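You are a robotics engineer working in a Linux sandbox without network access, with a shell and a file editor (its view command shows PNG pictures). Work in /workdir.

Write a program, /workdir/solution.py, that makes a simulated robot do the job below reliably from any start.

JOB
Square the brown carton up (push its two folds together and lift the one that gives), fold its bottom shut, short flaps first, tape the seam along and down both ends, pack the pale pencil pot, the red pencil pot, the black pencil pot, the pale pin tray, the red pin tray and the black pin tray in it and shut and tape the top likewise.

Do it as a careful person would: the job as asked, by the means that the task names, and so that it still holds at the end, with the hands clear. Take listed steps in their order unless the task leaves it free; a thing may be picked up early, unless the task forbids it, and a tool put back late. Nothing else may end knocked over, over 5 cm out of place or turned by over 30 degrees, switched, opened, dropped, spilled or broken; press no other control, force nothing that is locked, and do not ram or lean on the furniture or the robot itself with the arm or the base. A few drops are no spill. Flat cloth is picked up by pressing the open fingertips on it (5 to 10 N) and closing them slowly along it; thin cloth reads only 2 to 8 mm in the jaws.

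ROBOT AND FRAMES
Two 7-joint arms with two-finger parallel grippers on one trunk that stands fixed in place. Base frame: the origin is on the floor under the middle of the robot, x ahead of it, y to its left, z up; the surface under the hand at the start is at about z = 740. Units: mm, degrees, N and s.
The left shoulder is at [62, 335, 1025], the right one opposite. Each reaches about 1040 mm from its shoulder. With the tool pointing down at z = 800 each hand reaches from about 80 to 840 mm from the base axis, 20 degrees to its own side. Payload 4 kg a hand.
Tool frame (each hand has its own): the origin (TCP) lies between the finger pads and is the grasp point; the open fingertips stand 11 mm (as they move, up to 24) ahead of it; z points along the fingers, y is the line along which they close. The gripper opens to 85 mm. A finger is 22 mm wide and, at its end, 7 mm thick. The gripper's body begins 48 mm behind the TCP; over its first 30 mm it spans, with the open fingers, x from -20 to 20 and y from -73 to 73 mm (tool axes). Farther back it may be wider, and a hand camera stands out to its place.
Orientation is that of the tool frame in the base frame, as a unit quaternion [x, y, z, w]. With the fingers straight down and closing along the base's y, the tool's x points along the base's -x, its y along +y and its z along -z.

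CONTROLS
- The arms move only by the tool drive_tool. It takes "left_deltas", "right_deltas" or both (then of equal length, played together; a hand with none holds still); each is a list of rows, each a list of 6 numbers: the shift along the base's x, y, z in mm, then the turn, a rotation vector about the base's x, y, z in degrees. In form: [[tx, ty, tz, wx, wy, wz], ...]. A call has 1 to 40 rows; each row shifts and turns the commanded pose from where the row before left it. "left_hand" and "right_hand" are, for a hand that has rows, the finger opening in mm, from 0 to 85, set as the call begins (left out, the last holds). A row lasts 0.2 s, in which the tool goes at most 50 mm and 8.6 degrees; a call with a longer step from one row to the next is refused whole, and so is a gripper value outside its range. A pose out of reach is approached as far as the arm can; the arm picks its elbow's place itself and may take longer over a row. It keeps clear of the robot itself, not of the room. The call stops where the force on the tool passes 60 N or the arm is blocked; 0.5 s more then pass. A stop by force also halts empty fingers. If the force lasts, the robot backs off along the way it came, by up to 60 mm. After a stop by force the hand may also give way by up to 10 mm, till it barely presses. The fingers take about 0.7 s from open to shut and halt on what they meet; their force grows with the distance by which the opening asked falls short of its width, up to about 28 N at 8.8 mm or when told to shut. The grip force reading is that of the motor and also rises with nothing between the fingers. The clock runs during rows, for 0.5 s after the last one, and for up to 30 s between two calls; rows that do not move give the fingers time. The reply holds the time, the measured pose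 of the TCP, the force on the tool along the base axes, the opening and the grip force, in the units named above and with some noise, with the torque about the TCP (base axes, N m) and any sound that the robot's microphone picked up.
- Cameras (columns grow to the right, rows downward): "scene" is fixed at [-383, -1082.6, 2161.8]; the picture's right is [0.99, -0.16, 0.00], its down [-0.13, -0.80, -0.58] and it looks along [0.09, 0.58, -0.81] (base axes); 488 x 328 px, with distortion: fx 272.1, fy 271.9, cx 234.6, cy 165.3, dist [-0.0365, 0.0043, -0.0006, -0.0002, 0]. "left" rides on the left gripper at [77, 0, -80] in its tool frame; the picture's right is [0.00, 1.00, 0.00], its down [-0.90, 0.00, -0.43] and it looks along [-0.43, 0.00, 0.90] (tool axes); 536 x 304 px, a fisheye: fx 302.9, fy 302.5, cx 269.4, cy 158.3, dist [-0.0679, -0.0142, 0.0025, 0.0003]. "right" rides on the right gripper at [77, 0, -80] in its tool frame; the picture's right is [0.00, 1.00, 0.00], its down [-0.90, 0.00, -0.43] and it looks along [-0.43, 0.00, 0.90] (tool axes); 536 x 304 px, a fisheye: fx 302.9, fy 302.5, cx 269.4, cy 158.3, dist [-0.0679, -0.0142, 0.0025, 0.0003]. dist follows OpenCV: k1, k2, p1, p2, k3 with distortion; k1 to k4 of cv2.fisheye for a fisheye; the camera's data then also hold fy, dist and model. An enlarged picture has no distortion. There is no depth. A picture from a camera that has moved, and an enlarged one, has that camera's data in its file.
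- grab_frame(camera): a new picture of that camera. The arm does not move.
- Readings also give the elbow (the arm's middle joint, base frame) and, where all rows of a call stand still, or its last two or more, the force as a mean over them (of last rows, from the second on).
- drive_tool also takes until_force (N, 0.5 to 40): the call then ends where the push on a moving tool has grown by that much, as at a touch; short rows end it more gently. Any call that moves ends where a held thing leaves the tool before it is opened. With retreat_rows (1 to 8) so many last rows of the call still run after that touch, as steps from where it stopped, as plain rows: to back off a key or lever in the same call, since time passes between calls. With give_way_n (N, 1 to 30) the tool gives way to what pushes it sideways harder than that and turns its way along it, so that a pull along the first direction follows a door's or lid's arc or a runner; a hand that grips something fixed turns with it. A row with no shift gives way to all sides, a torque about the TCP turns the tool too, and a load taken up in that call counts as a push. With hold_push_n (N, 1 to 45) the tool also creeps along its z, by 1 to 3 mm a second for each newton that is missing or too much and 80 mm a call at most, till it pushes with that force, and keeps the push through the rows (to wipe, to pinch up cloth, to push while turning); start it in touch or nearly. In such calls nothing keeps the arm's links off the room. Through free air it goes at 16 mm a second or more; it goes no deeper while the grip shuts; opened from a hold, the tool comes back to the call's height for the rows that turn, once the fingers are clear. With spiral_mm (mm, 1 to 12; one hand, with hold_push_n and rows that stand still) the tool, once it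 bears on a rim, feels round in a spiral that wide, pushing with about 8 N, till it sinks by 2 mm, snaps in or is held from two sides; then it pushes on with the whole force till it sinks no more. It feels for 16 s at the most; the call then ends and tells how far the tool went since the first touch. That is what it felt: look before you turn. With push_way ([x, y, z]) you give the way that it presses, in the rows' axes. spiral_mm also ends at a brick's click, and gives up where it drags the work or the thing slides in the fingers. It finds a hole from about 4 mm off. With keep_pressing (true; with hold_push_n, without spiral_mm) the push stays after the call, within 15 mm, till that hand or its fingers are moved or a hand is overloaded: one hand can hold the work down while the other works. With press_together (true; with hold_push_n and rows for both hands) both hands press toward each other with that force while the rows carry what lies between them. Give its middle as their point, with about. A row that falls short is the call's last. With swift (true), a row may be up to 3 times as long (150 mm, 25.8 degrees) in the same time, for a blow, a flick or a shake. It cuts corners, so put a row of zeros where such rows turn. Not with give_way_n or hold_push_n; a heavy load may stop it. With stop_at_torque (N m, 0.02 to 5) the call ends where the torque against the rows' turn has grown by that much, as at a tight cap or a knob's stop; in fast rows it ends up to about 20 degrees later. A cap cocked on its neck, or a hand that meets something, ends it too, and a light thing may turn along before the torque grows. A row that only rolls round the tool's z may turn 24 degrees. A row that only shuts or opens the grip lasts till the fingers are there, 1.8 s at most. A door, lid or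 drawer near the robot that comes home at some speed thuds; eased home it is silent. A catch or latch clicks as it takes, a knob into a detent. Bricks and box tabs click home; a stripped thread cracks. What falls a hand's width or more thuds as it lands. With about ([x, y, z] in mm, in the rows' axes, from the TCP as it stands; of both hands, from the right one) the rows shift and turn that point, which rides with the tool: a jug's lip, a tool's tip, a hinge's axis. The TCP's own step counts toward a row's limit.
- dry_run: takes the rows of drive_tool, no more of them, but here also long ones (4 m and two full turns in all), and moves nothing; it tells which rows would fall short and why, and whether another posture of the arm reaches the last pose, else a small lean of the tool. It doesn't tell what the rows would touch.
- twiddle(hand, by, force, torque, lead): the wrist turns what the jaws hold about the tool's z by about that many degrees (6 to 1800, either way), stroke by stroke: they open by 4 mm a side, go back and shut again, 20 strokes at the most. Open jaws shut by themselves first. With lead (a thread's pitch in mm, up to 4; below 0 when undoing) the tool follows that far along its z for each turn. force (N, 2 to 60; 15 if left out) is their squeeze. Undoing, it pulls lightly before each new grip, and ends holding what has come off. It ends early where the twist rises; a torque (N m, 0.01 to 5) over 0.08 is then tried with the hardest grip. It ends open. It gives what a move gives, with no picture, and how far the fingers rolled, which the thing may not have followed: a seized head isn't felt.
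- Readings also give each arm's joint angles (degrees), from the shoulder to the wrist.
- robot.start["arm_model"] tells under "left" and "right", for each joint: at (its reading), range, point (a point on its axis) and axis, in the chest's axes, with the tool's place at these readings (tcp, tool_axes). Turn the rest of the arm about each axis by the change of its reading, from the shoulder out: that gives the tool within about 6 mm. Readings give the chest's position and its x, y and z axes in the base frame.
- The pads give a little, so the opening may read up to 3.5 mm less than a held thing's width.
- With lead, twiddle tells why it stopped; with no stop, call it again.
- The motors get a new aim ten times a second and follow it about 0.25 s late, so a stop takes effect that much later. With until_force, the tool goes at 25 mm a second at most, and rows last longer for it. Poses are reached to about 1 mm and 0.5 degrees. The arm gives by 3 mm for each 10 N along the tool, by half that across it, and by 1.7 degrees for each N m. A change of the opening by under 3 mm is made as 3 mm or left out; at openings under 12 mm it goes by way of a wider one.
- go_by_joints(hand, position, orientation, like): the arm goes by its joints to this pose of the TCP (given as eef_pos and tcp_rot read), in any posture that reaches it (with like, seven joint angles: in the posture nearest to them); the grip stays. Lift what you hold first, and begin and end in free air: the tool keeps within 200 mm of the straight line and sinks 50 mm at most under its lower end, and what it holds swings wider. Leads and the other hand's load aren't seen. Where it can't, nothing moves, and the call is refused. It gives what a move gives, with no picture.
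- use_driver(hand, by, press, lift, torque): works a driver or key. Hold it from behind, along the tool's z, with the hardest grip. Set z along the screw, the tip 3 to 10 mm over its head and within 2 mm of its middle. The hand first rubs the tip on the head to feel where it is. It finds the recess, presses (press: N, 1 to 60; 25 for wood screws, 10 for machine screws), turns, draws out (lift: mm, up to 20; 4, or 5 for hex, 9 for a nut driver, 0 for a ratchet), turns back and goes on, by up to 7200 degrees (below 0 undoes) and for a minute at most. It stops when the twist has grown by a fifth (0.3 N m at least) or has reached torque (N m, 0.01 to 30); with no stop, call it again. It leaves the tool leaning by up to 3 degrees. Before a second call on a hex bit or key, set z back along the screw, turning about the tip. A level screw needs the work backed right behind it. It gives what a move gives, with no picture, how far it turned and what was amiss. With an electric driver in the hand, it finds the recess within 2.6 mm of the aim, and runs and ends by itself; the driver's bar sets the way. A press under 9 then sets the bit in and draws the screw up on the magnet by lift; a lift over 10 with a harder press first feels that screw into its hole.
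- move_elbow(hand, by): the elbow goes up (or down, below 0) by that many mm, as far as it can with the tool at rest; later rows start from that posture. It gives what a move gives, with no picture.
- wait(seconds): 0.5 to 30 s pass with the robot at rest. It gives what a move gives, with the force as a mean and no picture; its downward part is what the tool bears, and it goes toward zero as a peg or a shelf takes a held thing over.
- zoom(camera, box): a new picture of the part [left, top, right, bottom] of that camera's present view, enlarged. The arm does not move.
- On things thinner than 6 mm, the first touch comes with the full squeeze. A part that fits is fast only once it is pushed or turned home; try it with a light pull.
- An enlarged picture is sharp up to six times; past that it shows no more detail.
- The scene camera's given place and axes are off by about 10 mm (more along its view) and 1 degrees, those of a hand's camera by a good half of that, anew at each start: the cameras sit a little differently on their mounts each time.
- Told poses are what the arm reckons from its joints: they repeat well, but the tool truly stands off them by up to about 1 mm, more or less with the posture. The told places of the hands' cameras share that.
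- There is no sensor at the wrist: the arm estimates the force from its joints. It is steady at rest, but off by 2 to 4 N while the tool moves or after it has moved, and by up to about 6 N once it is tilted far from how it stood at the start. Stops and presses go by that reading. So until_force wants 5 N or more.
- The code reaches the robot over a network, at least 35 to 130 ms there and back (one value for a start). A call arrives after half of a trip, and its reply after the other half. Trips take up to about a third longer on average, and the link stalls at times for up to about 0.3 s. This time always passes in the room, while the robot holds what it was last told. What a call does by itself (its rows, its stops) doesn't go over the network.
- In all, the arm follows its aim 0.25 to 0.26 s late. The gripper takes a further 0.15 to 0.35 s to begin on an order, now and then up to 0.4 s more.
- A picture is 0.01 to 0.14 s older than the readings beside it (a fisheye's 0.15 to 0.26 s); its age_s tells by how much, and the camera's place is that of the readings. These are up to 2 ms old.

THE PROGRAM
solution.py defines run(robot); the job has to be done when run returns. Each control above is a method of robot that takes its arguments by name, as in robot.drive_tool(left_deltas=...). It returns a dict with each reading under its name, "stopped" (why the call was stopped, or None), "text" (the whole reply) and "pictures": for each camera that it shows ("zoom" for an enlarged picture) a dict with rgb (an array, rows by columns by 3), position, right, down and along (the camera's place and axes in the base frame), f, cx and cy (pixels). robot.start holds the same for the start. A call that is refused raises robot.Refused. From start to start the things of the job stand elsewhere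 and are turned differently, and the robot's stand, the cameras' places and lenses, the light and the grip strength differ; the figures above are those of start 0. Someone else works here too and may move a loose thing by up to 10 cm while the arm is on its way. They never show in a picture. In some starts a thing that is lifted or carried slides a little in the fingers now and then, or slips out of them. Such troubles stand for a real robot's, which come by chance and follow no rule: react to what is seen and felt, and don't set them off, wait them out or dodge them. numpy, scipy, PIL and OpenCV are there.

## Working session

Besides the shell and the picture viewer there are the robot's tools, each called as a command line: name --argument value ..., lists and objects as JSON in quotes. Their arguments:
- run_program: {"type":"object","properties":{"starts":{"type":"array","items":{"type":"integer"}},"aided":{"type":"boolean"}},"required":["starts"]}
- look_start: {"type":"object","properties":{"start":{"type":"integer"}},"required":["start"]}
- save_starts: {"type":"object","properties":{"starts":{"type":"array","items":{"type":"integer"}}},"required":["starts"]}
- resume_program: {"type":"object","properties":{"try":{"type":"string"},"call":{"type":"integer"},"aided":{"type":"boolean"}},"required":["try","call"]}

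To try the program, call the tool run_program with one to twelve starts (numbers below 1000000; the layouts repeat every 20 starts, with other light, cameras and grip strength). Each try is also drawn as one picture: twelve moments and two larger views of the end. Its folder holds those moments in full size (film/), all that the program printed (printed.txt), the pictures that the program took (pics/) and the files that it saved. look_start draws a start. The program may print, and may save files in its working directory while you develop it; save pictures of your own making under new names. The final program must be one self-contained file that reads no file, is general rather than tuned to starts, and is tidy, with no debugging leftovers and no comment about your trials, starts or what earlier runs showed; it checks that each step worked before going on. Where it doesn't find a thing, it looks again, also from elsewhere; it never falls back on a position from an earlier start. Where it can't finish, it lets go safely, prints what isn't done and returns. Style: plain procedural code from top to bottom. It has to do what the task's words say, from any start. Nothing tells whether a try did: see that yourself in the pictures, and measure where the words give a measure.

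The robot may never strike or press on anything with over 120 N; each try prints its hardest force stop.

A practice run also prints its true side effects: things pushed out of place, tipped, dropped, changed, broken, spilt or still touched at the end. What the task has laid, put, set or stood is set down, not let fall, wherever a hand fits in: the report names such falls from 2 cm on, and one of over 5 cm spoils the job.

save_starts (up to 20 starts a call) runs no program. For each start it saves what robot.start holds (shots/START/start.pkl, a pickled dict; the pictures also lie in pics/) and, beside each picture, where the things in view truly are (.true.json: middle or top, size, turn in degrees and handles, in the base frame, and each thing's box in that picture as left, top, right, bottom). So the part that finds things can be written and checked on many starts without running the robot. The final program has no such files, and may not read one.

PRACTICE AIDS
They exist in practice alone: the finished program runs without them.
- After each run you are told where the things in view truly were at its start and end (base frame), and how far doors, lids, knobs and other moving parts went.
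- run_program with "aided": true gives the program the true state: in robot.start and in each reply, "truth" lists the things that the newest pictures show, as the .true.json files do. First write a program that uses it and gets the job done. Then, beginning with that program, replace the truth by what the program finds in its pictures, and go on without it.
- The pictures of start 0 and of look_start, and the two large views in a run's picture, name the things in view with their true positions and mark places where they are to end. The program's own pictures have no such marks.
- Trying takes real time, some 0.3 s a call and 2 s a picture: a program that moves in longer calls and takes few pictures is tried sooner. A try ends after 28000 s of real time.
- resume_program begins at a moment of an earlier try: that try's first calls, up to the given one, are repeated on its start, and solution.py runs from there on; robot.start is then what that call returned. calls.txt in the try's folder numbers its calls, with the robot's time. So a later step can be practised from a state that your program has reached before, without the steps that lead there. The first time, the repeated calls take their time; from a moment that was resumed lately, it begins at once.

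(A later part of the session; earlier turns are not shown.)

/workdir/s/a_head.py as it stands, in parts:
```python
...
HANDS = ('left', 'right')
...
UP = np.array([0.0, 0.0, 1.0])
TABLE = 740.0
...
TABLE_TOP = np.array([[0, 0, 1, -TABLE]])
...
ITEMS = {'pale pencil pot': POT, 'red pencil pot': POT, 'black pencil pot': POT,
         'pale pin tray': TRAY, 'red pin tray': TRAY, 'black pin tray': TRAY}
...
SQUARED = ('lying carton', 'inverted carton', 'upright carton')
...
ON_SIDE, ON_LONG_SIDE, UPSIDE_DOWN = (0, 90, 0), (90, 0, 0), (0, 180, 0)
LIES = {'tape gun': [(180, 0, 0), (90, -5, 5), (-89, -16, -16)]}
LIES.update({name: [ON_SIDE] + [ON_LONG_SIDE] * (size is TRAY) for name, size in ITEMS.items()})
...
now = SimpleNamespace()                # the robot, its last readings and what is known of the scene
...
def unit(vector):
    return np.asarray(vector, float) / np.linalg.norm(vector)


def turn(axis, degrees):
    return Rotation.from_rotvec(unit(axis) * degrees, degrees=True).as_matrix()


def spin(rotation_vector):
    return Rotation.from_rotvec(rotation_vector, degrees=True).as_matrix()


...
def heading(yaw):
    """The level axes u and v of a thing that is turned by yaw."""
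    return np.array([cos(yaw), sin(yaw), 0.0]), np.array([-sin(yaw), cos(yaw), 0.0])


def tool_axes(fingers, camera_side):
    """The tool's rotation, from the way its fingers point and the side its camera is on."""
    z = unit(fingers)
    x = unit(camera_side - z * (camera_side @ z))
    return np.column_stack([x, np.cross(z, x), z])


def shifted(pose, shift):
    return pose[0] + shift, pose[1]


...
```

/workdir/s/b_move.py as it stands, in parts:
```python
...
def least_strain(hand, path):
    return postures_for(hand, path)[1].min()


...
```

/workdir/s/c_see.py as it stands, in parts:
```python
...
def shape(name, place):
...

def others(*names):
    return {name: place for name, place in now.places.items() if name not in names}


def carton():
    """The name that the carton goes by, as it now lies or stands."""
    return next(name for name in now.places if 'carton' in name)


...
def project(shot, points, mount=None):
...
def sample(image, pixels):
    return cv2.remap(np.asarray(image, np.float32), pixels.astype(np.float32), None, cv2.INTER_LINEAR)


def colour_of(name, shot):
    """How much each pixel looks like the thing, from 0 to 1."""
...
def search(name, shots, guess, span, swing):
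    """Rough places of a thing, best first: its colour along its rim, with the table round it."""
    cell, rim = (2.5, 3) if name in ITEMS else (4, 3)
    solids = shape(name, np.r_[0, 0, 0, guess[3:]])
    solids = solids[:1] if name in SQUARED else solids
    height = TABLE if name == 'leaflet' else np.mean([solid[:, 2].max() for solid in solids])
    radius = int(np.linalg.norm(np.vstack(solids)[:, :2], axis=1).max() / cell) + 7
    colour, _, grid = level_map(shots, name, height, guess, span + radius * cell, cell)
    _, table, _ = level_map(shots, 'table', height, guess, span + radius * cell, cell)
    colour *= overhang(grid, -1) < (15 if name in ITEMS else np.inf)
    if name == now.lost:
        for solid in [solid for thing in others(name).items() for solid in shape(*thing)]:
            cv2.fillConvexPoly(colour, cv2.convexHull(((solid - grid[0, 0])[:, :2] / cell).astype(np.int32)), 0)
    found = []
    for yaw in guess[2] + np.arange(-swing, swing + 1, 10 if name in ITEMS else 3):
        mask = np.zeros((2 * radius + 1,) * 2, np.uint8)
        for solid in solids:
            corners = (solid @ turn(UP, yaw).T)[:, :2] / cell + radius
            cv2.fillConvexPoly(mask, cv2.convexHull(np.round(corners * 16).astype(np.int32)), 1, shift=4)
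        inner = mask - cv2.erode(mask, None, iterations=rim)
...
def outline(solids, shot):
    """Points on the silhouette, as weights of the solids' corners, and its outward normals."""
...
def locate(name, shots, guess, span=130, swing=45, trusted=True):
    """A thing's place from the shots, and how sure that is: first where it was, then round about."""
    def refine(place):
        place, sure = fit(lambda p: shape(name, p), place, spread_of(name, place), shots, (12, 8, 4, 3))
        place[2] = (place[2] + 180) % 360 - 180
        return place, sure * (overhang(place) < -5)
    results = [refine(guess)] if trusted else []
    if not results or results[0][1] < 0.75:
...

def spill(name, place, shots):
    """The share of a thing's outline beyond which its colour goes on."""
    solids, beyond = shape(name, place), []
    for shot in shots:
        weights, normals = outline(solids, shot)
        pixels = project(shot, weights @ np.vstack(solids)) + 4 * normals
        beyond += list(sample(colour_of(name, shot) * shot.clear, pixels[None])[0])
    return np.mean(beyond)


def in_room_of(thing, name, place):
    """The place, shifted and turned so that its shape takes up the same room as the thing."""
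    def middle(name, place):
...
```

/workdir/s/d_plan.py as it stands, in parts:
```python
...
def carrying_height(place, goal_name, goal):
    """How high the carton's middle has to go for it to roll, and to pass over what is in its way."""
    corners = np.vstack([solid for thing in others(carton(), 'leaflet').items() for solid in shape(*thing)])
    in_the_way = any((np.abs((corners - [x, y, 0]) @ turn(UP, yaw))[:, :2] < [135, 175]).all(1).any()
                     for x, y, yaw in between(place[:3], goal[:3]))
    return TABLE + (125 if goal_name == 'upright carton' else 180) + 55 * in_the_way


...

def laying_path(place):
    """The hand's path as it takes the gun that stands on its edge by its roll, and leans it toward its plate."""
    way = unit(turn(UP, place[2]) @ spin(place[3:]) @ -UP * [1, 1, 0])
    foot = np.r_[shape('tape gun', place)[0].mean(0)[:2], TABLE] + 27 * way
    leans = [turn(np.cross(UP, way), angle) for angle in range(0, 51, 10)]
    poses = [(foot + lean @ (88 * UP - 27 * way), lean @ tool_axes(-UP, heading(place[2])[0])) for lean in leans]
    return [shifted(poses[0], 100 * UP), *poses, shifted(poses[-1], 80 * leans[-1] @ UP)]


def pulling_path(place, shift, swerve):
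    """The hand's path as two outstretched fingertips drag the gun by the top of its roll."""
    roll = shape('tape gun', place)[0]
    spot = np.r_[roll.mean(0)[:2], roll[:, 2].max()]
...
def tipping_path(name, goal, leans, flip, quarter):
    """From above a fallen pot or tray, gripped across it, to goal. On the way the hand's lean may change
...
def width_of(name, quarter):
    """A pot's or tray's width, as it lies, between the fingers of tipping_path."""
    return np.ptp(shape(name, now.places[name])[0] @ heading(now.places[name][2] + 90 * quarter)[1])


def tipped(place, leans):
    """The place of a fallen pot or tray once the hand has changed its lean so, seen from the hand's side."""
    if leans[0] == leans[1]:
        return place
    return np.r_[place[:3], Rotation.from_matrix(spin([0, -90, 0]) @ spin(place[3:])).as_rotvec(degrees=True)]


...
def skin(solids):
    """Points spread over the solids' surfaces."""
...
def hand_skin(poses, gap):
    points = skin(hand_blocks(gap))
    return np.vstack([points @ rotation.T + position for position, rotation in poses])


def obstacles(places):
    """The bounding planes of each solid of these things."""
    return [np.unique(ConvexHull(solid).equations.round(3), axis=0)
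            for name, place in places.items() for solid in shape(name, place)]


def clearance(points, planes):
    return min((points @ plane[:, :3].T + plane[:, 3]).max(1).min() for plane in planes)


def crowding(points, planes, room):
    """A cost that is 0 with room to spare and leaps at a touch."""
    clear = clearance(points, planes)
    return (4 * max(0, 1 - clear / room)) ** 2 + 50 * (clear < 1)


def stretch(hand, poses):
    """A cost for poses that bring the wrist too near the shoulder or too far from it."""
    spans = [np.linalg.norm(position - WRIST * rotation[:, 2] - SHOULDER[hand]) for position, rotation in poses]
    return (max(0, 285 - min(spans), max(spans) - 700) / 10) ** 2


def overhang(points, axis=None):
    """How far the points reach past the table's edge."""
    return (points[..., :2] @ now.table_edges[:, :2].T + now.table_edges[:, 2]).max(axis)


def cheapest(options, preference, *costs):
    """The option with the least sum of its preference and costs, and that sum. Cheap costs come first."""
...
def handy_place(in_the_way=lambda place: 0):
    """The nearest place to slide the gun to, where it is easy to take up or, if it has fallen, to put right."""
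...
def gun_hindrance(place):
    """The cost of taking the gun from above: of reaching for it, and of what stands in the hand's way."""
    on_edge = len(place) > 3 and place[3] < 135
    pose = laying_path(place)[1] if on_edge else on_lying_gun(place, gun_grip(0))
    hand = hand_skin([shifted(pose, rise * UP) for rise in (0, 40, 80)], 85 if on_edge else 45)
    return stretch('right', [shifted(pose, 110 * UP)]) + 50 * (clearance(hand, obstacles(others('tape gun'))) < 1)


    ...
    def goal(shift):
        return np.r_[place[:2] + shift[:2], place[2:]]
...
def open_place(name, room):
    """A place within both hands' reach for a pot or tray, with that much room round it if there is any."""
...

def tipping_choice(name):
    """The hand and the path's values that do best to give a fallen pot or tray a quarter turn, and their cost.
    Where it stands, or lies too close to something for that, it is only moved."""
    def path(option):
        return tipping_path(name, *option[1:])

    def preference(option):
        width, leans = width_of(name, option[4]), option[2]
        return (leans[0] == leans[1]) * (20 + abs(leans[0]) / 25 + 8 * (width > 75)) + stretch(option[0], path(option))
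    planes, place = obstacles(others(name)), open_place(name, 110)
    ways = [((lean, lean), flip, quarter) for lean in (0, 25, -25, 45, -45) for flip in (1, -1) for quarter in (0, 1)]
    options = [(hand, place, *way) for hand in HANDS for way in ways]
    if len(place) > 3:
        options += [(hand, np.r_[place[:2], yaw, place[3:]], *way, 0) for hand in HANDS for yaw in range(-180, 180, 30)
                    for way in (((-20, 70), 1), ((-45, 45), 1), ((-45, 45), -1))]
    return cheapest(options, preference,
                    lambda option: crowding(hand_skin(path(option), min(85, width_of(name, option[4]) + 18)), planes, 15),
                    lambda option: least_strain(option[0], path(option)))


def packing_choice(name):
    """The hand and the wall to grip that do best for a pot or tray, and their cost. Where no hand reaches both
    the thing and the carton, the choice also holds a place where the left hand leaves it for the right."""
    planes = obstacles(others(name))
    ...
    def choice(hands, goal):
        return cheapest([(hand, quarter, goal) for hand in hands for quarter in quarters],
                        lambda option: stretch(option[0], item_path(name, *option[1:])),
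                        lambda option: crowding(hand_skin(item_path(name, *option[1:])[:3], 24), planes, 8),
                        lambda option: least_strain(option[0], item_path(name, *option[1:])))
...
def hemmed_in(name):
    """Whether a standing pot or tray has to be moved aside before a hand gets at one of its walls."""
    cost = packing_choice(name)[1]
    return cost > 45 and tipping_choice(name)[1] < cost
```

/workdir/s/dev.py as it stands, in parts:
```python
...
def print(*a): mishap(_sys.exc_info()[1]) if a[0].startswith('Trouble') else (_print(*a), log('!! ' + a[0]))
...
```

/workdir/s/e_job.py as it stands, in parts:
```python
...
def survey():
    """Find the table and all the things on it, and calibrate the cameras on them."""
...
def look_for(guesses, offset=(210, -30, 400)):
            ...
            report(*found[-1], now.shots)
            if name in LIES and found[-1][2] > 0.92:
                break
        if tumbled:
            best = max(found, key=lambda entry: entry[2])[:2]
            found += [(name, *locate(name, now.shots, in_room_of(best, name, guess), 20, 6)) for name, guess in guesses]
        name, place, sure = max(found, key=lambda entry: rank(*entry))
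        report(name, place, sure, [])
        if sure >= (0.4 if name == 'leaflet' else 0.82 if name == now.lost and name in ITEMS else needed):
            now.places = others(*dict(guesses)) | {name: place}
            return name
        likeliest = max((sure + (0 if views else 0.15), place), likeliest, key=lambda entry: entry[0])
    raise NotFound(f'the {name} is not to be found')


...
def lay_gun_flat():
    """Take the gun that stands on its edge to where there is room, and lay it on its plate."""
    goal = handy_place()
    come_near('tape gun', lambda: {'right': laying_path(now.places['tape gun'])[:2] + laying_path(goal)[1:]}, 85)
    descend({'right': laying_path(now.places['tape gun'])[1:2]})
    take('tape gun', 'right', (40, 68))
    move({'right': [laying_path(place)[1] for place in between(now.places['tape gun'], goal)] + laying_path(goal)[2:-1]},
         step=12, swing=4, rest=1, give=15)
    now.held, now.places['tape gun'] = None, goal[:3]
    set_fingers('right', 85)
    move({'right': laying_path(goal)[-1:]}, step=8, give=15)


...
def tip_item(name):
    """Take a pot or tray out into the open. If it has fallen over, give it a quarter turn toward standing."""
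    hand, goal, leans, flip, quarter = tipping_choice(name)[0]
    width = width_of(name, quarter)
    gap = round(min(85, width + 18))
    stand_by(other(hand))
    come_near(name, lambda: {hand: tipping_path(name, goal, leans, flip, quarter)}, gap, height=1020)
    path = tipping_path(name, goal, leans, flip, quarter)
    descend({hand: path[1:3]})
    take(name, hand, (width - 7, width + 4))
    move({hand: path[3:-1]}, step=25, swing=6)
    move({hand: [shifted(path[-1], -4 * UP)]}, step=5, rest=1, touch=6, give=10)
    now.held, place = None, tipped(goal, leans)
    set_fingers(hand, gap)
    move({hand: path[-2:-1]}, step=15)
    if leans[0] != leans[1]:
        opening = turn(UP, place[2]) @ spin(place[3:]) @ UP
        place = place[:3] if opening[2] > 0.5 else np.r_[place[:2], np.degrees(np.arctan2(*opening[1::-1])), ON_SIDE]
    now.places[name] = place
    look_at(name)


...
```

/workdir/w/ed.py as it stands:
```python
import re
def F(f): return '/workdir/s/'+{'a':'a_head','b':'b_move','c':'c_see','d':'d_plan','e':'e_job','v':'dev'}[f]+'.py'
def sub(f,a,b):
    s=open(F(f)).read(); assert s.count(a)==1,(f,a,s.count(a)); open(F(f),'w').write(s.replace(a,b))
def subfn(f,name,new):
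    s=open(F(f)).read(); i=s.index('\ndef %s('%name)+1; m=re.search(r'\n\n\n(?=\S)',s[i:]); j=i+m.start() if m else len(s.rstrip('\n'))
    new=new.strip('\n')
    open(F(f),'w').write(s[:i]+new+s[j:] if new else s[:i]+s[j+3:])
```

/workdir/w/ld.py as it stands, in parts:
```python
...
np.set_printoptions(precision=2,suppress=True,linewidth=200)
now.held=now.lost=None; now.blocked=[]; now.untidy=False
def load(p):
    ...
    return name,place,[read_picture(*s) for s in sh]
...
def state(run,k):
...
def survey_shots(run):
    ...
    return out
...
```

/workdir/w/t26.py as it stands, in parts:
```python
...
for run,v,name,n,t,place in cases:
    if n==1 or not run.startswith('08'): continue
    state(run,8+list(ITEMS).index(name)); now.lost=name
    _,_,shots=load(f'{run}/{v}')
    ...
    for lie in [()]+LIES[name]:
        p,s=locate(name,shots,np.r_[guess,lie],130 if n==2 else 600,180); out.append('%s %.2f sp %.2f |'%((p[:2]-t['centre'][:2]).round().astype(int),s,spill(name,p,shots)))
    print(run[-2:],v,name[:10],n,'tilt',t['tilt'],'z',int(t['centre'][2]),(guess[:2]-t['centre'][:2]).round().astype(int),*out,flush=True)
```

```bash
cd /workdir/w; sed -i "s/not run.startswith('08')/not run.startswith('086')/" t26.py; time OMP_NUM_THREADS=1 python3 t26.py
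```

```text
80 v051 black penc 2 tilt 90 z 766 [99 -8] [-6  0] 0.61 sp 0.18 | [ 0 -1] 0.99 sp 0.00 |
80 v061 pale pin t 2 tilt 0 z 757 [-21  42] [1 1] 1.00 sp 0.00 | [-4  8] 1.00 sp 0.20 | [-7  4] 0.75 sp 0.16 |
80 v068 red pin tr 2 tilt 0 z 757 [-19  37] [0 1] 1.00 sp 0.00 | [-8 14] 0.65 sp 0.15 | [6 5] 0.88 sp 0.13 |
80 v075 black pin  2 tilt 57 z 790 [ 30 220] [ 29 214] 0.41 sp 0.28 | [-107  128] 0.26 sp 0.45 | [ 42 221] 0.44 sp 0.19 |
80 v078 black pin  2 tilt 57 z 790 [ 29 220] [ 30 214] 0.33 sp 0.25 | [-105  104] 0.26 sp 0.37 | [ 53 223] 0.44 sp 0.23 |
80 v081 black pin  8 tilt 57 z 790 [ 40 -30] [-48 -72] 0.13 sp 0.28 | [ 152 -250] 0.30 sp 0.02 | [-34 -53] 0.21 sp 0.35 |
81 v053 red pencil 2 tilt 90 z 766 [ -76 -149] [-3 -5] 0.44 sp 0.12 | [-1  0] 1.00 sp 0.00 |
81 v072 pale pin t 2 tilt 0 z 757 [ 41 -26] [1 1] 0.99 sp 0.00 | [ 3 -4] 0.74 sp 0.26 | [1 1] 0.57 sp 0.23 |
82 v056 pale pin t 2 tilt 0 z 757 [52 75] [1 0] 1.00 sp 0.00 | [-19  -1] 0.37 sp 0.06 | [1 8] 0.89 sp 0.18 |
83 v040 pale penci 2 tilt 0 z 775 [-42   8] [-2  1] 1.00 sp 0.00 | [ 6 -4] 0.48 sp 0.09 |
83 v044 pale penci 2 tilt 0 z 775 [-2 -6] [-1  1] 1.00 sp 0.00 | [2 5] 0.47 sp 0.00 |
83 v048 pale penci 2 tilt 0 z 775 [-12 -27] [-1  1] 1.00 sp 0.00 | [3 6] 0.65 sp 0.00 |
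83 v058 black penc 2 tilt 90 z 766 [106  85] [-1  0] 0.57 sp 0.13 | [2 0] 1.00 sp 0.07 |
83 v082 black pin  2 tilt 93 z 804 [66 38] [-36 137] 0.23 sp 0.19 | [-47 119] 0.22 sp 0.19 | [-38 136] 0.27 sp 0.21 |
83 v085 black pin  2 tilt 93 z 804 [68 37] [-39 127] 0.24 sp 0.19 | [ 77 138] 0.32 sp 0.27 | [ 25 141] 0.27 sp 0.21 |
83 v088 black pin  8 tilt 93 z 804 [ 40 -30] [-33 157] 0.10 sp 0.24 | [ 131 -286] 0.28 sp 0.07 | [  3 163] 0.10 sp 0.26 |
84 v039 pale penci 2 tilt 0 z 775 [-41 -19] [2 1] 1.00 sp 0.00 | [ 8 -2] 0.49 sp 0.00 |
84 v068 black pin  2 tilt 90 z 807 [ 43 -22] [87 97] 0.23 sp 0.15 | [-38  81] 0.26 sp 0.24 | [82 97] 0.28 sp 0.18 |
84 v071 black pin  2 tilt 90 z 807 [ 43 -23] [-75  83] 0.19 sp 0.42 | [-72  99] 0.11 sp 0.33 | [-31  84] 0.31 sp 0.21 |
84 v074 black pin  8 tilt 90 z 807 [ 40 -30] [  69 -209] 0.26 sp 0.23 | [-95 351] 0.04 sp 0.25 | [ -27 -240] 0.12 sp 0.10 |
85 v120 red pencil 2 tilt 90 z 766 [-123  -21] [-9  4] 0.82 sp 0.15 | [-1  1] 1.00 sp 0.00 |
86 v051 black penc 2 tilt 90 z 72 [291 -79] [301 -79] 0.02 sp 0.13 | [300 -79] 0.02 sp 0.15 |
86 v053 black penc 2 tilt 90 z 72 [289 -76] [301 -76] 0.03 sp 0.16 | [298 -76] 0.02 sp 0.15 |
86 v055 black penc 8 tilt 90 z 72 [ 40 -30] [538 139] 0.18 sp 0.11 | [557 161] 0.54 sp 0.00 |
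86 v057 black penc 2 tilt 90 z 72 [553 162] [557 159] 0.24 sp 0.26 | [558 161] 0.50 sp 0.03 |
86 v062 pale pin t 2 tilt 53 z 782 [-12  34] [6 2] 0.67 sp 0.12 | [-13   6] 0.59 sp 0.19 | [ 5 13] 0.52 sp 0.07 |
86 v065 pale pin t 2 tilt 53 z 782 [-16  35] [6 1] 0.80 sp 0.06 | [-9  6] 0.63 sp 0.20 | [ 4 12] 0.50 sp 0.12 |
86 v068 pale pin t 8 tilt 53 z 782 [ 40 -30] [ 36 -51] 0.20 sp 0.08 | [ 60 -50] 0.44 sp 0.06 | [ 33 -25] 0.37 sp 0.07 |
86 v071 pale pin t 2 tilt 53 z 782 [-2 -1] [7 2] 0.83 sp 0.06 | [10 11] 0.56 sp 0.10 | [ 5 13] 0.61 sp 0.07 |
87 v059 pale pin t 2 tilt 90 z 766 [-43  32] [-1 -4] 0.34 sp 0.04 | [-11   7] 0.60 sp 0.13 | [1 1] 1.00 sp 0.00 |
87 v069 pale pin t 2 tilt 0 z 757 [-3 11] [1 1] 1.00 sp 0.00 | [-8  0] 1.00 sp 0.16 | [-7 -2] 0.76 sp 0.04 |
88 v051 red pencil 2 tilt 90 z 766 [-39 -48] [-1  8] 0.56 sp 0.06 | [ 1 -1] 0.78 sp 0.00 |
88 v053 red pencil 2 tilt 90 z 766 [-40 -45] [-1  7] 0.33 sp 0.02 | [1 0] 0.81 sp 0.00 |
88 v055 red pencil 8 tilt 90 z 766 [ 40 -30] [-194 -464] 0.21 sp 0.03 | [12 -8] 0.56 sp 0.07 |
89 v046 red pencil 2 tilt 90 z 766 [162 -83] [ 9 -2] 0.97 sp 0.11 | [30 -6] 0.48 sp 0.22 |
89 v048 red pencil 2 tilt 90 z 766 [161 -81] [ 9 -2] 1.00 sp 0.21 | [ 0 -1] 1.00 sp 0.00 |
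90 v048 red pencil 2 tilt 90 z 766 [-93  41] [-8 -3] 0.81 sp 0.13 | [0 0] 1.00 sp 0.00 |
90 v075 black pin  2 tilt 0 z 757 [-23  74] [ 0 -1] 1.00 sp 0.00 | [-1  8] 0.59 sp 0.48 | [-1  8] 0.77 sp 0.31 |
91 v046 pale penci 2 tilt 90 z 766 [ 82 162] [ 6 -3] 0.71 sp 0.25 | [13  7] 0.29 sp 0.26 |
91 v073 pale penci 2 tilt 90 z 766 [  5 -12] [ 4 -1] 0.67 sp 0.20 | [1 1] 1.00 sp 0.00 |
91 v096 pale penci 2 tilt 90 z 766 [3 0] [-3  3] 0.69 sp 0.22 | [2 0] 1.00 sp 0.00 |
real	0m56.332s
user	0m51.017s
sys	0m5.971s
```

```bash
cd /workdir/w; python3 - <<'E'
from ed import *
subfn('c','spill','''
def spill(name, place, shots):
    """The share of a thing's outline beyond which its colour goes on, other than on other things."""
    solids, beyond = shape(name, place), []
    for shot in shots:
        colour = colour_of(name, shot) * shot.clear
        for solid in solids_of(others(name)):
            cv2.fillConvexPoly(colour, cv2.convexHull(project(shot, solid).astype(np.int32)), 0)
        weights, normals = outline(solids, shot)
        beyond += list(sample(colour, project(shot, weights @ np.vstack(solids))[None] + 4 * normals)[0])
    return np.mean(beyond)
''')
sub('c','''def others(*names):''','''def solids_of(places):
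    return [solid for thing in places.items() for solid in shape(*thing)]


def others(*names):''')
sub('c',"for solid in [solid for thing in others(name).items() for solid in shape(*thing)]:","for solid in solids_of(others(name)):")
sub('d',"np.vstack([solid for thing in others(carton(), 'leaflet').items() for solid in shape(*thing)])","np.vstack(solids_of(others(carton(), 'leaflet')))")
sub('d',"""    return [np.unique(ConvexHull(solid).equations.round(3), axis=0)
            for name, place in places.items() for solid in shape(name, place)]""","""    return [np.unique(ConvexHull(solid).equations.round(3), axis=0) for solid in solids_of(places)]""")
sub('c',"""        return place, sure * (overhang(place) < -5)
""","""        if name in ITEMS and name in now.fallen:
            sure -= 2 * spill(name, place, shots)
        return place, sure * (overhang(place) < -5)
""")
sub('e',"0.82 if name == now.lost and name in ITEMS else needed","needed + 0.08 * (name == now.lost and name in ITEMS)")
E
sed -i 's/now.untidy=False/now.untidy=False; now.fallen=set()/' ld.py
sed -i 's/now.lost=name/now.lost=name; now.fallen={name}/; s/ sp %.2f |/ |/; s/,spill(name,p,shots)//' t26.py; (OMP_NUM_THREADS=1 python3 t26.py > t26.out &) ; sed -i '2,5d' t20.py; time OMP_NUM_THREADS=1 python3 t20.py; sleep 20; cat t26.out | cut -c1-150
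```

```text
086_start91 {'leaflet': [710, -335, -90], 'pale penc': [380, -100, -33], 'red penci': [460, 10, -28], 'black pen': [535, 144, -28], 'pale pin ': [419, 167, -54], 'red pin t': [247, -27, 76], 'black pin': [574, -9, -3], 'tape gun': [395, -672, 10], 'upright c': [441, -319, -79]} [ 380. -100.  -33.    0.   90.    0.]
(('right', array([ 380., -100.,  -33.,    0.,   90.,    0.]), (0, 0), -1, 0), np.float64(20.278789384084646))
   ('left', 30, ((-20, 70), 1)) [ 0.  68.2  1. ] 11.2
   ('right', -60, ((-20, 70), 1)) [ 0.  68.2  1. ] 8.4
   ('left', 0, ((-20, 70), 1)) [ 0.  68.2  7.4] 10.0
   ('right', -180, ((-45, 45), -1)) [ 0.  78.   1.3] 1.4
   ('right', -90, ((-45, 45), -1)) [ 0.  78.   1.3] 3.2
086_start85 {'leaflet': [708, -134, -90], 'red penci': [400, -20, -89], 'black pen': [309, 293, 23], 'pale pin ': [265, 160, 62], 'red pin t': [413, 140, -15], 'black pin': [581, 217, 25], 'tape gun': [394, -550, 30], 'upright c': [439, -257, -70]} [380. -20. -89.   0. 180.   0.]
(('right', array([380., -20., -89.,   0., 180.,   0.]), (0, 0), -1, 1), np.float64(20.40294117060924))
   ('left', 0, ((-20, 70), 1)) [ 0.  70.4  0. ] 26.7
   ('left', 30, ((-20, 70), 1)) [ 0.  70.4  0. ] 12.0
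   ('right', 0, ((-20, 70), 1)) [ 0.  70.4  0. ] 9.9
   ('right', -30, ((-20, 70), 1)) [ 0.  70.4  0.6] 8.4
   ('right', -60, ((-20, 70), 1)) [ 0.  70.4  1.8] 10.5
086_start88 {'leaflet': [1036, 12, -90], 'red penci': [575, -204, -77], 'black pen': [353, 46, 1], 'pale pin ': [292, 138, -78], 'red pin t': [474, 44, 47], 'black pin': [641, 100, 4], 'tape gun': [487, -663, 12], 'upright c': [467, -337, -80]} [ 380. -100.  -77.    0.   90.    0.]
(('right', array([ 380., -100.,  -77.,    0.,   90.,    0.]), (-25, -25), 1, 1), np.float64(24.69806772072468))
   ('right', -180, ((-45, 45), 1)) [  0. 161.   0.] 3.7
   ('right', -180, ((-45, 45), -1)) [  0. 161.   0.] 1.4
   ('right', -150, ((-45, 45), 1)) [  0. 161.   0.] 9.8
   ('right', -150, ((-45, 45), -1)) [  0. 161.   0.] 4.1
   ('right', -120, ((-45, 45), 1)) [  0. 161.   0.] 6.0
80 v051 black penc 2 tilt 90 z 766 [99 -8] [-6  0] 0.38 | [ 0 -1] 0.99 |
80 v061 pale pin t 2 tilt 0 z 757 [-21  42] [1 1] 1.00 | [-4  8] 0.60 | [-7  4] 0.42 |
80 v068 red pin tr 2 tilt 0 z 757 [-19  37] [0 1] 1.00 | [-8 14] 0.35 | [6 5] 0.62 |
80 v075 black pin  2 tilt 57 z 790 [ 30 220] [ 29 214] 0.41 | [-107  129] 0.26 | [ 42 221] 0.44 |
80 v078 black pin  2 tilt 57 z 790 [ 29 220] [ 30 214] 0.33 | [-105  104] 0.26 | [ 53 223] 0.44 |
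80 v081 black pin  8 tilt 57 z 790 [ 40 -30] [-48 -72] 0.13 | [ 152 -250] 0.26 | [-34 -53] 0.21 |
81 v053 red pencil 2 tilt 90 z 766 [ -76 -149] [ -75 -132] 0.33 | [-1  0] 1.00 |
81 v072 pale pin t 2 tilt 0 z 757 [ 41 -26] [1 1] 0.99 | [12 -6] 0.47 | [4 5] 0.14 |
82 v056 pale pin t 2 tilt 0 z 757 [52 75] [1 0] 1.00 | [-19  -1] 0.25 | [1 8] 0.54 |
83 v040 pale penci 2 tilt 0 z 775 [-42   8] [-2  1] 1.00 | [3 3] 0.40 |
83 v044 pale penci 2 tilt 0 z 775 [-2 -6] [-1  1] 1.00 | [2 5] 0.47 |
83 v048 pale penci 2 tilt 0 z 775 [-12 -27] [-1  1] 1.00 | [3 6] 0.65 |
83 v058 black penc 2 tilt 90 z 766 [106  85] [-1  0] 0.44 | [2 0] 1.00 |
83 v082 black pin  2 tilt 93 z 804 [66 38] [-36 137] 0.23 | [-47 119] 0.22 | [-38 136] 0.27 |
83 v085 black pin  2 tilt 93 z 804 [68 37] [-39 127] 0.24 | [ 77 138] 0.32 | [ 25 141] 0.27 |
83 v088 black pin  8 tilt 93 z 804 [ 40 -30] [ 14 168] 0.08 | [ 131 -286] 0.16 | [  3 163] 0.10 |
84 v039 pale penci 2 tilt 0 z 775 [-41 -19] [2 1] 1.00 | [ 8 -2] 0.49 |
84 v068 black pin  2 tilt 90 z 807 [ 43 -22] [87 97] 0.23 | [-38  81] 0.26 | [82 97] 0.28 |
84 v071 black pin  2 tilt 90 z 807 [ 43 -23] [ 43 -23] 0.00 | [ 43 -23] 0.00 | [-31  84] 0.31 |
real	0m6.992s
user	0m6.639s
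sys	0m0.279s
```

```bash
cd /workdir/w; tail -22 t26.out | cut -c1-140; python3 - <<'E'
from ed import *
subfn('d','tipping_choice','''
def tipping_choice(name):
    """The hand and the path's values that do best to give a fallen pot or tray a quarter turn, and their cost.
    Where it stands, or lies too close to something for that, it is only moved, to where it can be turned."""
    def path(option):
        return tipping_path(name, *option[1:])

    def preference(option):
        width, leans = width_of(name, option[4]), option[2]
        return (leans[0] == leans[1]) * (30 + abs(leans[0]) / 25 + 8 * (width > 75)) + stretch(option[0], path(option))

    def next_grip(goal):
        return crowding(hand_skin(tipping_path(name, goal, (-20, -20), 1, 0)[-2:], 70), planes, 20) - abs(goal[2]) / 60
    planes, place = obstacles(others(name)), open_place(name, 110)
    goals = [np.r_[place[:2], yaw, place[3:]] for yaw in range(-180, 180, 30)] * (len(place) > 3)
    options = [(hand, goal, (lean, lean), flip, quarter) for hand, goal, lean, flip, quarter
               in product(HANDS, sorted(goals, key=next_grip)[:3] or [place], (0, 25, -25, 45, -45), (1, -1), (0, 1))]
    options += [(hand, goal, leans, flip, 0) for hand, goal, (leans, flip)
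                in product(HANDS, goals, (((-20, 70), 1), ((-45, 45), 1), ((-45, 45), -1)))]
    return cheapest(options, preference,
                    lambda option: crowding(hand_skin(path(option), min(85, width_of(name, option[4]) + 18)), planes, 15),
                    lambda option: least_strain(option[0], path(option)))
''')
sub('d',"return cost > 45 and tipping_choice(name)[1] < cost","return cost > 45 and tipping_choice(name)[1] < cost + 10")
E
cat > t27.py <<'E'
from ld import *
rng=np.random.default_rng(int(sys.argv[1]))
runs=[d.split('/')[-1] for d in sorted(glob.glob('/workdir/runs/08[13]*'))]
def sim(name):
    out=[]; t0=time.time()
    for _ in range(7):
        if len(now.places[name])==3: break
        (hand,goal,leans,flip,quarter),cost=tipping_choice(name); place=tipped(goal,leans)
        out.append(('M' if leans[0]==leans[1] else 'T')+'%d'%cost)
        if leans[0]!=leans[1]:
            opening = turn(UP, place[2]) @ spin(place[3:]) @ UP
            if len(out)==1 or all(o[0]=='M' for o in out[:-1]): place=np.r_[place[:3],UPSIDE_DOWN]
            else: place = place[:3] if opening[2] > 0.5 else np.r_[place[:2], np.degrees(np.arctan2(*opening[1::-1])), ON_SIDE]
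        now.places[name]=place
    return ' '.join(out)+' (%.0fs)'%(time.time()-t0)
if sys.argv[1]=='0':
  for run,k,name,place in (('086_start91',8,'pale pencil pot',[380,-100,-33,0,90,0]),('086_start85',9,'red pencil pot',[400,-20,-89,0,180,0]),('086_start88',9,'red pencil pot',[575,-204,-77,0,90,0])):
    state(run,k); now.places[name]=np.array(place,float)
    if '88' in run: now.places['leaflet']=np.array([689,-332,-90.])
    print(run,sim(name),flush=True)
for run in runs[int(sys.argv[1])::2]:
    k=int(rng.choice([8,8,9,10,11,12]))
    try: state(run,k)
    except IndexError: continue
    name=list(ITEMS)[k-8]
    if now.places['leaflet'][0]>1000: continue
    start=now.places[name][:2].copy(); c=now.places['upright carton'][:2]
    while True:
        place=np.r_[start+(c-start)*rng.uniform(0,.7)+rng.normal(0,40,2),rng.uniform(-180,180),LIES[name][rng.integers(len(LIES[name]))]]
        if clearance(skin(shape(name,place)),obstacles(others(name)))>2 and overhang(place)<-30: break
    now.places[name]=place
    print(run[-2:],name,place[:3].round(),'clear %d'%clearance(skin(shape(name,place)),obstacles(others(name))),sim(name),flush=True)
E
(OMP_NUM_THREADS=1 python3 t27.py 1 > t27b.out &) ; time OMP_NUM_THREADS=1 python3 t27.py 0; cat t27b.out
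```

```text
84 v074 black pin  8 tilt 90 z 807 [ 40 -30] [  69 -209] 0.25 | [ 40 -30] 0.00 | [ -27 -240] 0.12 |
85 v120 red pencil 2 tilt 90 z 766 [-123  -21] [-9  4] 0.79 | [-1  1] 1.00 |
86 v051 black penc 2 tilt 90 z 72 [291 -79] [301 -79] 0.02 | [300 -79] 0.01 |
86 v053 black penc 2 tilt 90 z 72 [289 -76] [301 -76] 0.02 | [298 -76] 0.02 |
86 v055 black penc 8 tilt 90 z 72 [ 40 -30] [538 139] 0.18 | [557 161] 0.54 |
86 v057 black penc 2 tilt 90 z 72 [553 162] [557 159] 0.23 | [558 161] 0.45 |
86 v062 pale pin t 2 tilt 53 z 782 [-12  34] [6 2] 0.49 | [-13   6] 0.29 | [ 5 13] 0.40 |
86 v065 pale pin t 2 tilt 53 z 782 [-16  35] [6 1] 0.68 | [-9  6] 0.23 | [ 4 12] 0.27 |
86 v068 pale pin t 8 tilt 53 z 782 [ 40 -30] [ 36 -51] 0.11 | [ 60 -50] 0.44 | [ 33 -25] 0.31 |
86 v071 pale pin t 2 tilt 53 z 782 [-2 -1] [7 2] 0.72 | [10 11] 0.36 | [ 5 13] 0.47 |
87 v059 pale pin t 2 tilt 90 z 766 [-43  32] [3 0] 0.29 | [-11   7] 0.34 | [1 1] 1.00 |
87 v069 pale pin t 2 tilt 0 z 757 [-3 11] [1 1] 1.00 | [-8  0] 0.68 | [-7 -2] 0.68 |
88 v051 red pencil 2 tilt 90 z 766 [-39 -48] [-1  8] 0.46 | [ 1 -1] 0.78 |
88 v053 red pencil 2 tilt 90 z 766 [-40 -45] [-1  7] 0.29 | [1 0] 0.81 |
88 v055 red pencil 8 tilt 90 z 766 [ 40 -30] [-194 -464] 0.21 | [12 -8] 0.41 |
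89 v046 red pencil 2 tilt 90 z 766 [162 -83] [ 9 -2] 0.75 | [30 -6] 0.08 |
89 v048 red pencil 2 tilt 90 z 766 [161 -81] [ 9 -2] 0.57 | [ 0 -1] 1.00 |
90 v048 red pencil 2 tilt 90 z 766 [-93  41] [-8 -3] 0.55 | [0 0] 1.00 |
90 v075 black pin  2 tilt 0 z 757 [-23  74] [ 0 -1] 1.00 | [-11   7] -0.15 | [-1  8] 0.14 |
91 v046 pale penci 2 tilt 90 z 766 [ 82 162] [ 6 -3] 0.21 | [ 84 178] 0.02 |
91 v073 pale penci 2 tilt 90 z 766 [  5 -12] [ 4 -1] 0.26 | [1 1] 1.00 |
91 v096 pale penci 2 tilt 90 z 766 [3 0] [-3  3] 0.25 | [2 0] 1.00 |
086_start91 M30 T6 T5 T3 (6s)
086_start85 M30 T4 M30 T4 M30 T4 (11s)
086_start88 M100 T3 T1 T3 (6s)
40 red pin tray [ 505. -122.  113.] clear 55 T0 T4 T7 (6s)
42 black pencil pot [ 415. -181.  157.] clear 18 T11 T0 T2 (4s)
45 red pin tray [394.  81. -72.] clear 155 T2 T2 T5 (3s)
50 red pencil pot [523. 210.  53.] clear 25 T8 T3 T3 (6s)
53 red pencil pot [553.  84. 173.] clear 17 T7 T5 M30 T5 (7s)
58 red pencil pot [ 474. -186.   26.] clear 5 M31 T2 T0 T0 (7s)
64 pale pin tray [419.  40. -39.] clear 77 T0 T0 T1 (6s)
66 red pin tray [609. 165. 120.] clear 66 T0 T3 T3 (4s)
69 pale pin tray [362.  79. -59.] clear 51 T2 T4 T3 (3s)
72 pale pencil pot [299.  96.  29.] clear 10 T8 M30 T17 T9 (5s)
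77 pale pencil pot [431. -16. -49.] clear 4 M30 T5 T2 T3 (6s)
41 red pencil pot [469.  69.  18.] clear 11 T13 T8 T7 (3s)
44 black pencil pot [587. 240. -61.] clear 40 T1 T6 T8 (2s)
49 red pencil pot [547.  81. -35.] clear 102 T2 T11 M30 T1 (6s)
52 pale pin tray [294. -32. -79.] clear 40 T3 T1 T1 (9s)
55 red pencil pot [ 506.  -70. -138.] clear 60 T5 M30 T1 M30 T1 (7s)
65 black pencil pot [ 465.   20. -166.] clear 45 T1 M30 T4 M30 T4 (10s)
67 pale pin tray [424. -41. 127.] clear 96 T1 T3 T3 (5s)
70 pale pencil pot [382. -52.  66.] clear 73 T0 M30 T4 T6 (6s)
73 black pencil pot [ 476.   23. -111.] clear 60 M30 T1 T3 M30 T1 (8s)
76 red pencil pot [472. -95. -10.] clear 32 M30 T0 T6 T12 (5s)
78 pale pencil pot [ 431. -198.   50.] clear 22 T4 T0 T0 (7s)
real	1m21.223s
user	1m17.784s
sys	0m3.263s
```

```bash
cd /workdir/w; python3 - <<'E'
from ed import *
subfn('d','laying_path','''
def laying_path(place):
    """The hand's path as it takes the gun that stands on its edge by its roll, and leans it toward its plate.
    It comes from above, or from the nose's side where the handle stands up."""
    nose, _, axle = (turn(UP, place[2]) @ spin(place[3:])).T
    way, u = unit(-axle * [1, 1, 0]), heading(place[2])[0]
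    back = unit(UP + u * max(0, -nose[2] - 0.2))
    foot = np.r_[shape('tape gun', place)[0].mean(0)[:2], TABLE] + 27 * way
    leans = [turn(np.cross(UP, way), angle) for angle in range(0, 51, 10)]
    poses = [(foot + lean @ (54 * UP + 34 * back - 27 * way), lean @ tool_axes(-back, u)) for lean in leans]
    return [shifted(poses[0], 100 * back), *poses, shifted(poses[-1], 80 * leans[-1] @ back)]
''')
sub('a',"(90, -5, 5), (-89, -16, -16)]}","(90, -5, 5), (-89, -16, -16), (-84, 39, 39)]}")
E
cat > t28.py <<'E'
from ld import *
state('086_start87',15); name,place,shots=load('086_start87/v093*'); now.lost='tape gun'
for lie in [()]+LIES['tape gun']:
    print(locate('tape gun',shots,np.r_[470,-540,0,lie],130,180))
p,s=locate('tape gun',shots,np.r_[470,-540,0,LIES['tape gun'][-1]],130,180); now.places['tape gun']=p
path=laying_path(p); print([round(clearance(hand_skin([q],85),obstacles({'tape gun':p}))) for q in path[:2]], gun_hindrance(p), least_strain('right',path), handy_place(), [round(clearance(hand_skin([q],85),[TABLE_TOP])) for q in path])
now.lost=None
state('086_start85',3); print(now.places['lying carton'])
for v in ('v011','v013'):
    name,place,shots=load('086_start85/'+v+'*'); print(name,place,[ (t['name'],t['centre']) for t in now.truth if 'wall' in t['name']][:4])
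    g=now.places['lying carton']; print(search('lying carton',shots,g,130,45), locate('lying carton',shots,g))
E
OMP_NUM_THREADS=1 python3 t28.py; sed -n 20,32p ../runs/086_start85/log.txt | cut -c1-200; ls ../runs/086_start85/v01[0-5]*png
```

```text
(array([ 516.37, -517.69,  -24.6 ]), np.float64(0.2689075630252101))
(array([ 530.6 , -511.48,  -18.99,  180.  ,    0.  ,   -0.01]), np.float64(0.21296296296296297))
(array([ 514.73, -519.67,  155.9 ,   89.95,   -5.04,    5.04]), np.float64(0.5522388059701493))
(array([ 464.46, -499.17,  -17.97,  -89.02,  -16.04,  -16.04]), np.float64(0.4298245614035088))
(array([ 502.18, -514.68,  155.48,  -84.04,   38.94,   38.92]), np.float64(0.8558558558558559))
[69, 18] 0.0 3.819179888554541 [ 502.18 -514.68  155.48  -84.04   38.94   38.92] [156, 69, 63, 56, 48, 37, 26, 71]
[ 401.85 -166.97  -89.39   14.45   -1.87    0.65  -17.2    -1.02    0.63   -1.07   -0.37   -0.24]
lying carton [ 522.62 -232.3   -79.37   14.47   -3.72    1.58  -15.26   -8.26   -0.59    0.16   -0.36   -1.3 ] [('brown carton back wall', [454.0, -266.0, 900.0]), ('brown carton right wall', [468.0, -357.0, 821.0]), ('brown carton left wall', [433.0, -136.0, 822.0]), ('brown carton back wall', [454.0, -266.0, 900.0])]
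[array([ 375.85, -248.97,  -80.39,   14.45,   -1.87,    0.65,  -17.2 ,   -1.02,    0.63,   -1.07,   -0.37,   -0.24]), array([ 399.85, -252.97, -101.39,   14.45,   -1.87,    0.65,  -17.2 ,   -1.02,    0.63,   -1.07,   -0.37,   -0.24]), array([ 495.85, -232.97,  -62.39,   14.45,   -1.87,    0.65,  -17.2 ,   -1.02,    0.63,   -1.07,   -0.37,   -0.24])] (array([ 517.48, -234.38,  -79.84,   14.31,   -3.89,    2.14,  -16.05,   -2.26,    0.67,   -1.11,   -0.35,   -0.18]), np.float64(0.5))
lying carton [ 522.62 -232.3   -79.37   14.47   -3.72    1.58  -15.26   -8.26   -0.59    0.16   -0.36   -1.3 ] [('brown carton back wall', [454.0, -266.0, 900.0]), ('brown carton right wall', [468.0, -357.0, 821.0]), ('brown carton left wall', [433.0, -136.0, 822.0]), ('brown carton back wall', [454.0, -266.0, 900.0])]
[array([ 375.85, -248.97,  -80.39,   14.45,   -1.87,    0.65,  -17.2 ,   -1.02,    0.63,   -1.07,   -0.37,   -0.24]), array([ 399.85, -252.97, -101.39,   14.45,   -1.87,    0.65,  -17.2 ,   -1.02,    0.63,   -1.07,   -0.37,   -0.24]), array([ 495.85, -232.97,  -62.39,   14.45,   -1.87,    0.65,  -17.2 ,   -1.02,    0.63,   -1.07,   -0.37,   -0.24])] (array([ 517.48, -234.38,  -79.84,   14.31,   -3.89,    2.14,  -16.05,   -2.26,    0.67,   -1.11,   -0.35,   -0.18]), np.float64(0.5))
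  161 carry  8.57 F [-0.8  8.3  1. ] [ 0.5 -9.1  0.5]
  164 carry  -0.11 F [-1.7  0.4 -0.3] [-1.9  0.3  3. ]
!! 164 stand_bottom_up:1611>carry:1603 the carton is not fast between the hands
  202 lying carton [ 523 -232  -79   14   -4    2  -15   -8   -1    0    0   -1] 0.59 err [72.1 14.2 -1. ] bb=0 rb=0 lb=0 bt=0 lt=0 rt=0 lw=76
  202 inverted carton [ 421 -339  -81   -1    2    4    5    0    0    0    0    0] 0.60 err [-29.6 -92.   47.5] bb=0 rb=0 lb=0 bt=0 lt=0 rt=0 lw=76
  202 lying carton [ 523 -232  -79   14   -4    2  -15   -8   -1    0    0   -1] 0.59 err [72.1 14.2 -1. ] bb=0 rb=0 lb=0 bt=0 lt=0 rt=0 lw=76
  202 inverted carton [ 421 -339  -81   -1    2    4    5    0    0    0    0    0] 0.60 err [-29.6 -92.   47.5] bb=0 rb=0 lb=0 bt=0 lt=0 rt=0 lw=76
  219 lying carton [ 523 -232  -80   15   -2    0  -14   -7   -1    0    0   -1] 0.58 err [72.7 14.1 -1.1] bb=0 rb=0 lb=0 bt=0 rt=0 lt=0 lw=76
  219 inverted carton [ 402 -246  -81    1   -8    0   11   -9    0    2    2    0] 0.39 err [-48.8   0.2  47.5] bb=0 rb=0 lb=0 bt=0 rt=0 lt=0 lw=76
  219 lying carton [ 523 -232  -80   15   -2    0  -14   -7   -1    0    0   -1] 0.58 err [72.7 14.1 -1.1] bb=0 rb=0 lb=0 bt=0 rt=0 lt=0 lw=76
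  219 lying carton [ 523 -232  -80   15   -2    0  -14   -7   -1    0    0   -1] 0.58 err [72.7 14.1 -1.1] bb=0 rb=0 lb=0 bt=0 rt=0 lt=0 lw=76
  256 lying carton [ 545 -228  -77   15   -5    3  -10    0   -1    0    0   -1] 0.63 err [94.8 18.8 -1.2] bb=0 rb=0 lb=0 bt=0 rt=0 lw=76
  256 inverted carton [ 490 -227  -80    1    7   -7  -13   22   -4   -3    0   -4] 0.53 err [39.1 19.9 47.5] bb=0 rb=0 lb=0 bt=0 rt=0 lw=76
../runs/086_start85/v010_lying_carton.png
../runs/086_start85/v011_lying_carton.png
../runs/086_start85/v012_inverted_carton.png
../runs/086_start85/v013_lying_carton.png
../runs/086_start85/v014_lying_carton.png
../runs/086_start85/v015_inverted_carton.png
```

```bash
cd /workdir/w; python3 - <<'E'
from ed import *
sub('c',"""    solids = solids[:1] if name in SQUARED else solids
    height = TABLE if name == 'leaflet' else np.mean([solid[:, 2].max() for solid in solids])
""","""    body = solids[:1] if name in SQUARED else solids
    height = TABLE if name == 'leaflet' else np.mean([solid[:, 2].max() for solid in body])
    solids = solids if name == 'lying carton' else body
""")
E
cat > t28.py <<'E'
from ld import *
rng=np.random.default_rng(0)
state('086_start85',3); g=now.places['lying carton']
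name,place,shots=load('086_start85/v011*'); print(locate('lying carton',shots,g))
n=0
for f in sorted(glob.glob('/workdir/runs/083*/v*lying*.png'))[::5]:
    run=f.split('/')[-2]; state(run,3); name,place,shots=load(run+'/'+f.split('/')[-1][:4])
    if len(shots)<2: continue
    p,s=locate(name,shots,place)
    if s<.7: continue
    g=p.copy(); g[:3]+=rng.uniform(-1,1,3)*[90,90,25]
    q,t=locate(name,shots,g,trusted=False); print(run,p[4:].round(),round(s,2),(q-p)[:3].round(),round(t,2),flush=True)
E
time OMP_NUM_THREADS=1 python3 t28.py
```

```text
(array([ 451.32, -244.01,  -80.37,   14.58,   -0.4 ,    0.68,   -6.02,   -2.87,    2.36,   -1.88,   -0.16,    0.32]), np.float64(0.9554794520547946))
083_start64 [ -1.   1. -21.  -0.   0.  -1.  -1.   1.] 0.95 [ 0. -0.  0.] 0.97
083_start64 [-1.  0. -1. -1. 90. 90. 88. 91.] 0.76 [-0.  0. -0.] 0.76
083_start65 [90. 90. 89. 88. -1.  2. -1.  9.] 0.82 [ 0. -0. -0.] 0.83
083_start66 [89. 90. 92. 90.  0. -1. -0. -2.] 0.9 [-0. -0. -0.] 0.9
083_start67 [-1.  2.  2.  1. -1.  1. -0. -1.] 0.99 [-0. -0. -0.] 0.99
083_start67 [  1.   5. -14.  14.  90.  90.  92.  90.] 0.79 [ 0. -0. -0.] 0.79
083_start69 [-1. -1. -1. -3. 90. 90. 90. 90.] 0.97 [ 0. -0.  0.] 0.97
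083_start70 [ -1.   1. -24.  -1.  -0.  -1.  -1.  -0.] 0.97 [0. 0. 0.] 0.97
083_start70 [-1.  0. -0. -4. 90. 90. 89. 90.] 0.94 [-0. -0. -0.] 0.94
083_start72 [90. 89. 80. 97. -0.  1. -1.  9.] 0.84 [ 0. -0. -0.] 0.84
083_start73 [90. 90. 90. 90. -1. -1.  0. -1.] 0.92 [-0.  0.  0.] 0.92
083_start74 [-1.  0.  2. -1.  1.  2. -4.  0.] 0.88 [0. 0. 0.] 0.88
083_start76 [-1. -1. -0. -2. 90. 90. 88. 89.] 0.97 [ 0. -0.  0.] 0.96
083_start77 [ -2.   1. -20.  12.  -1.   0.  -0.  -2.] 0.95 [-0. -0. -0.] 0.96
083_start77 [-1.  1. -6. -2. 90. 90. 90. 90.] 0.94 [ 0. -0.  0.] 0.96
083_start78 [90. 90. 84. 90. -2.  2. -1. -2.] 0.8 [ 0. -0. -0.] 0.81
real	0m40.190s
user	0m40.026s
sys	0m0.136s
```

```bash
cd /workdir/w; cat > t29.py <<'E'
import ld
from ld import *
def no(name): print('   LOOK AT',name)
ld.look_at=no
for run in sys.argv[1:]:
    state(run,1); old=dict(now.places); now.mount={h:np.zeros(6) for h in HANDS}; del now.table_edges
    shots=survey_shots(run); ld.shoot_whole_table=lambda: shots; t=time.time(); survey()
    print(run,now.places['leaflet'].round(),old['leaflet'].round(),round(max(np.abs(now.places[n]-old[n])[:2].max() for n in old if n!='leaflet'),1),'%.0fs'%(time.time()-t),flush=True)
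E
(OMP_NUM_THREADS=1 python3 t29.py 086_start88 081_start59 086_start81 086_start80 086_start82 086_start83 086_start84 086_start85 086_start86 086_start87 > t29a.out 2>&1 &); OMP_NUM_THREADS=1 python3 t29.py 086_start89 086_start90 086_start91 083_start72 083_start73 083_start74 081_start55 083_start76 083_start77 083_start78; sleep 15; cat t29a.out; cat fin.py; python3 lint.py
```

```text
086_start89 [ 793. -194.  -99.] [ 794. -194.  -99.] 0.7 18s
086_start90 [740. -87. -94.] [740. -87. -94.] 0.7 20s
086_start91 [ 710. -335.  -90.] [ 710. -335.  -90.] 0.4 18s
083_start72 [ 758. -285.  -90.] [ 759. -283.  -90.] 0.3 18s
083_start73 [ 802. -104.  -92.] [ 802. -105.  -92.] 0.5 18s
   LOOK AT black pin tray
083_start74 [ 654. -151.  -87.] [ 654. -150.  -87.] 0.3 19s
081_start55 [ 739. -213.  -83.] [ 740. -212.  -83.] 0.3 19s
083_start76 [ 758. -236.  -90.] [ 758. -235.  -90.] 0.3 19s
083_start77 [ 778. -231.  -85.] [ 778. -230.  -85.] 0.3 17s
083_start78 [ 835. -304.  -85.] [ 835. -304.  -85.] 0.5 17s
086_start88 [ 692. -332.  -90.] [1036.   12.  -90.] 0.2 19s
081_start59 [ 684. -395.  -99.] [1031.  -72.  -90.] 0.7 18s
086_start81 [ 853. -270.  -84.] [ 853. -269.  -84.] 0.4 18s
086_start80 [ 757. -370.  -92.] [ 757. -368.  -92.] 0.3 18s
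086_start82 [ 770. -367. -103.] [ 770. -366. -103.] 0.5 18s
086_start83 [ 708. -234.  -90.] [ 708. -234.  -90.] 0.2 18s
086_start84 [ 735. -129.  -83.] [ 735. -129.  -83.] 0.1 20s
086_start85 [ 708. -134.  -90.] [ 708. -134.  -90.] 0.5 19s
086_start86 [ 848. -198.  -75.] [ 848. -198.  -75.] 0.1 18s
086_start87 [ 763. -165.  -94.] [ 764. -165.  -94.] 0.2 18s
import re
src=''.join(open(f'/workdir/s/{f}.py').read() for f in ('a_head','b_move','c_see','d_plan','e_job'))
src=re.sub(r'^ *report\(.*\n','',src,flags=re.M)
compile(src,'s','exec'); open('/workdir/solution.py','w').write(src); print(len(src.splitlines()),'lines')
undefined set()
unused ['run'] []
long [(236, 126), (1096, 126), (1315, 126), (1782, 126)] 2021
```

```bash
cd /workdir; cp -r s s_bak12; python3 w/fin.py; grep -n "report\|truth\|open(\|print(" solution.py
```

```text
2010 lines
1953:        print(f'The {name} is not on the table; it is taken to have fallen into the carton')
1977:            print(f'Trouble while trying to {what}: {trouble}')
2007:            print('Not done:', '; '.join(what for what, _ in STEPS[done:]))
```

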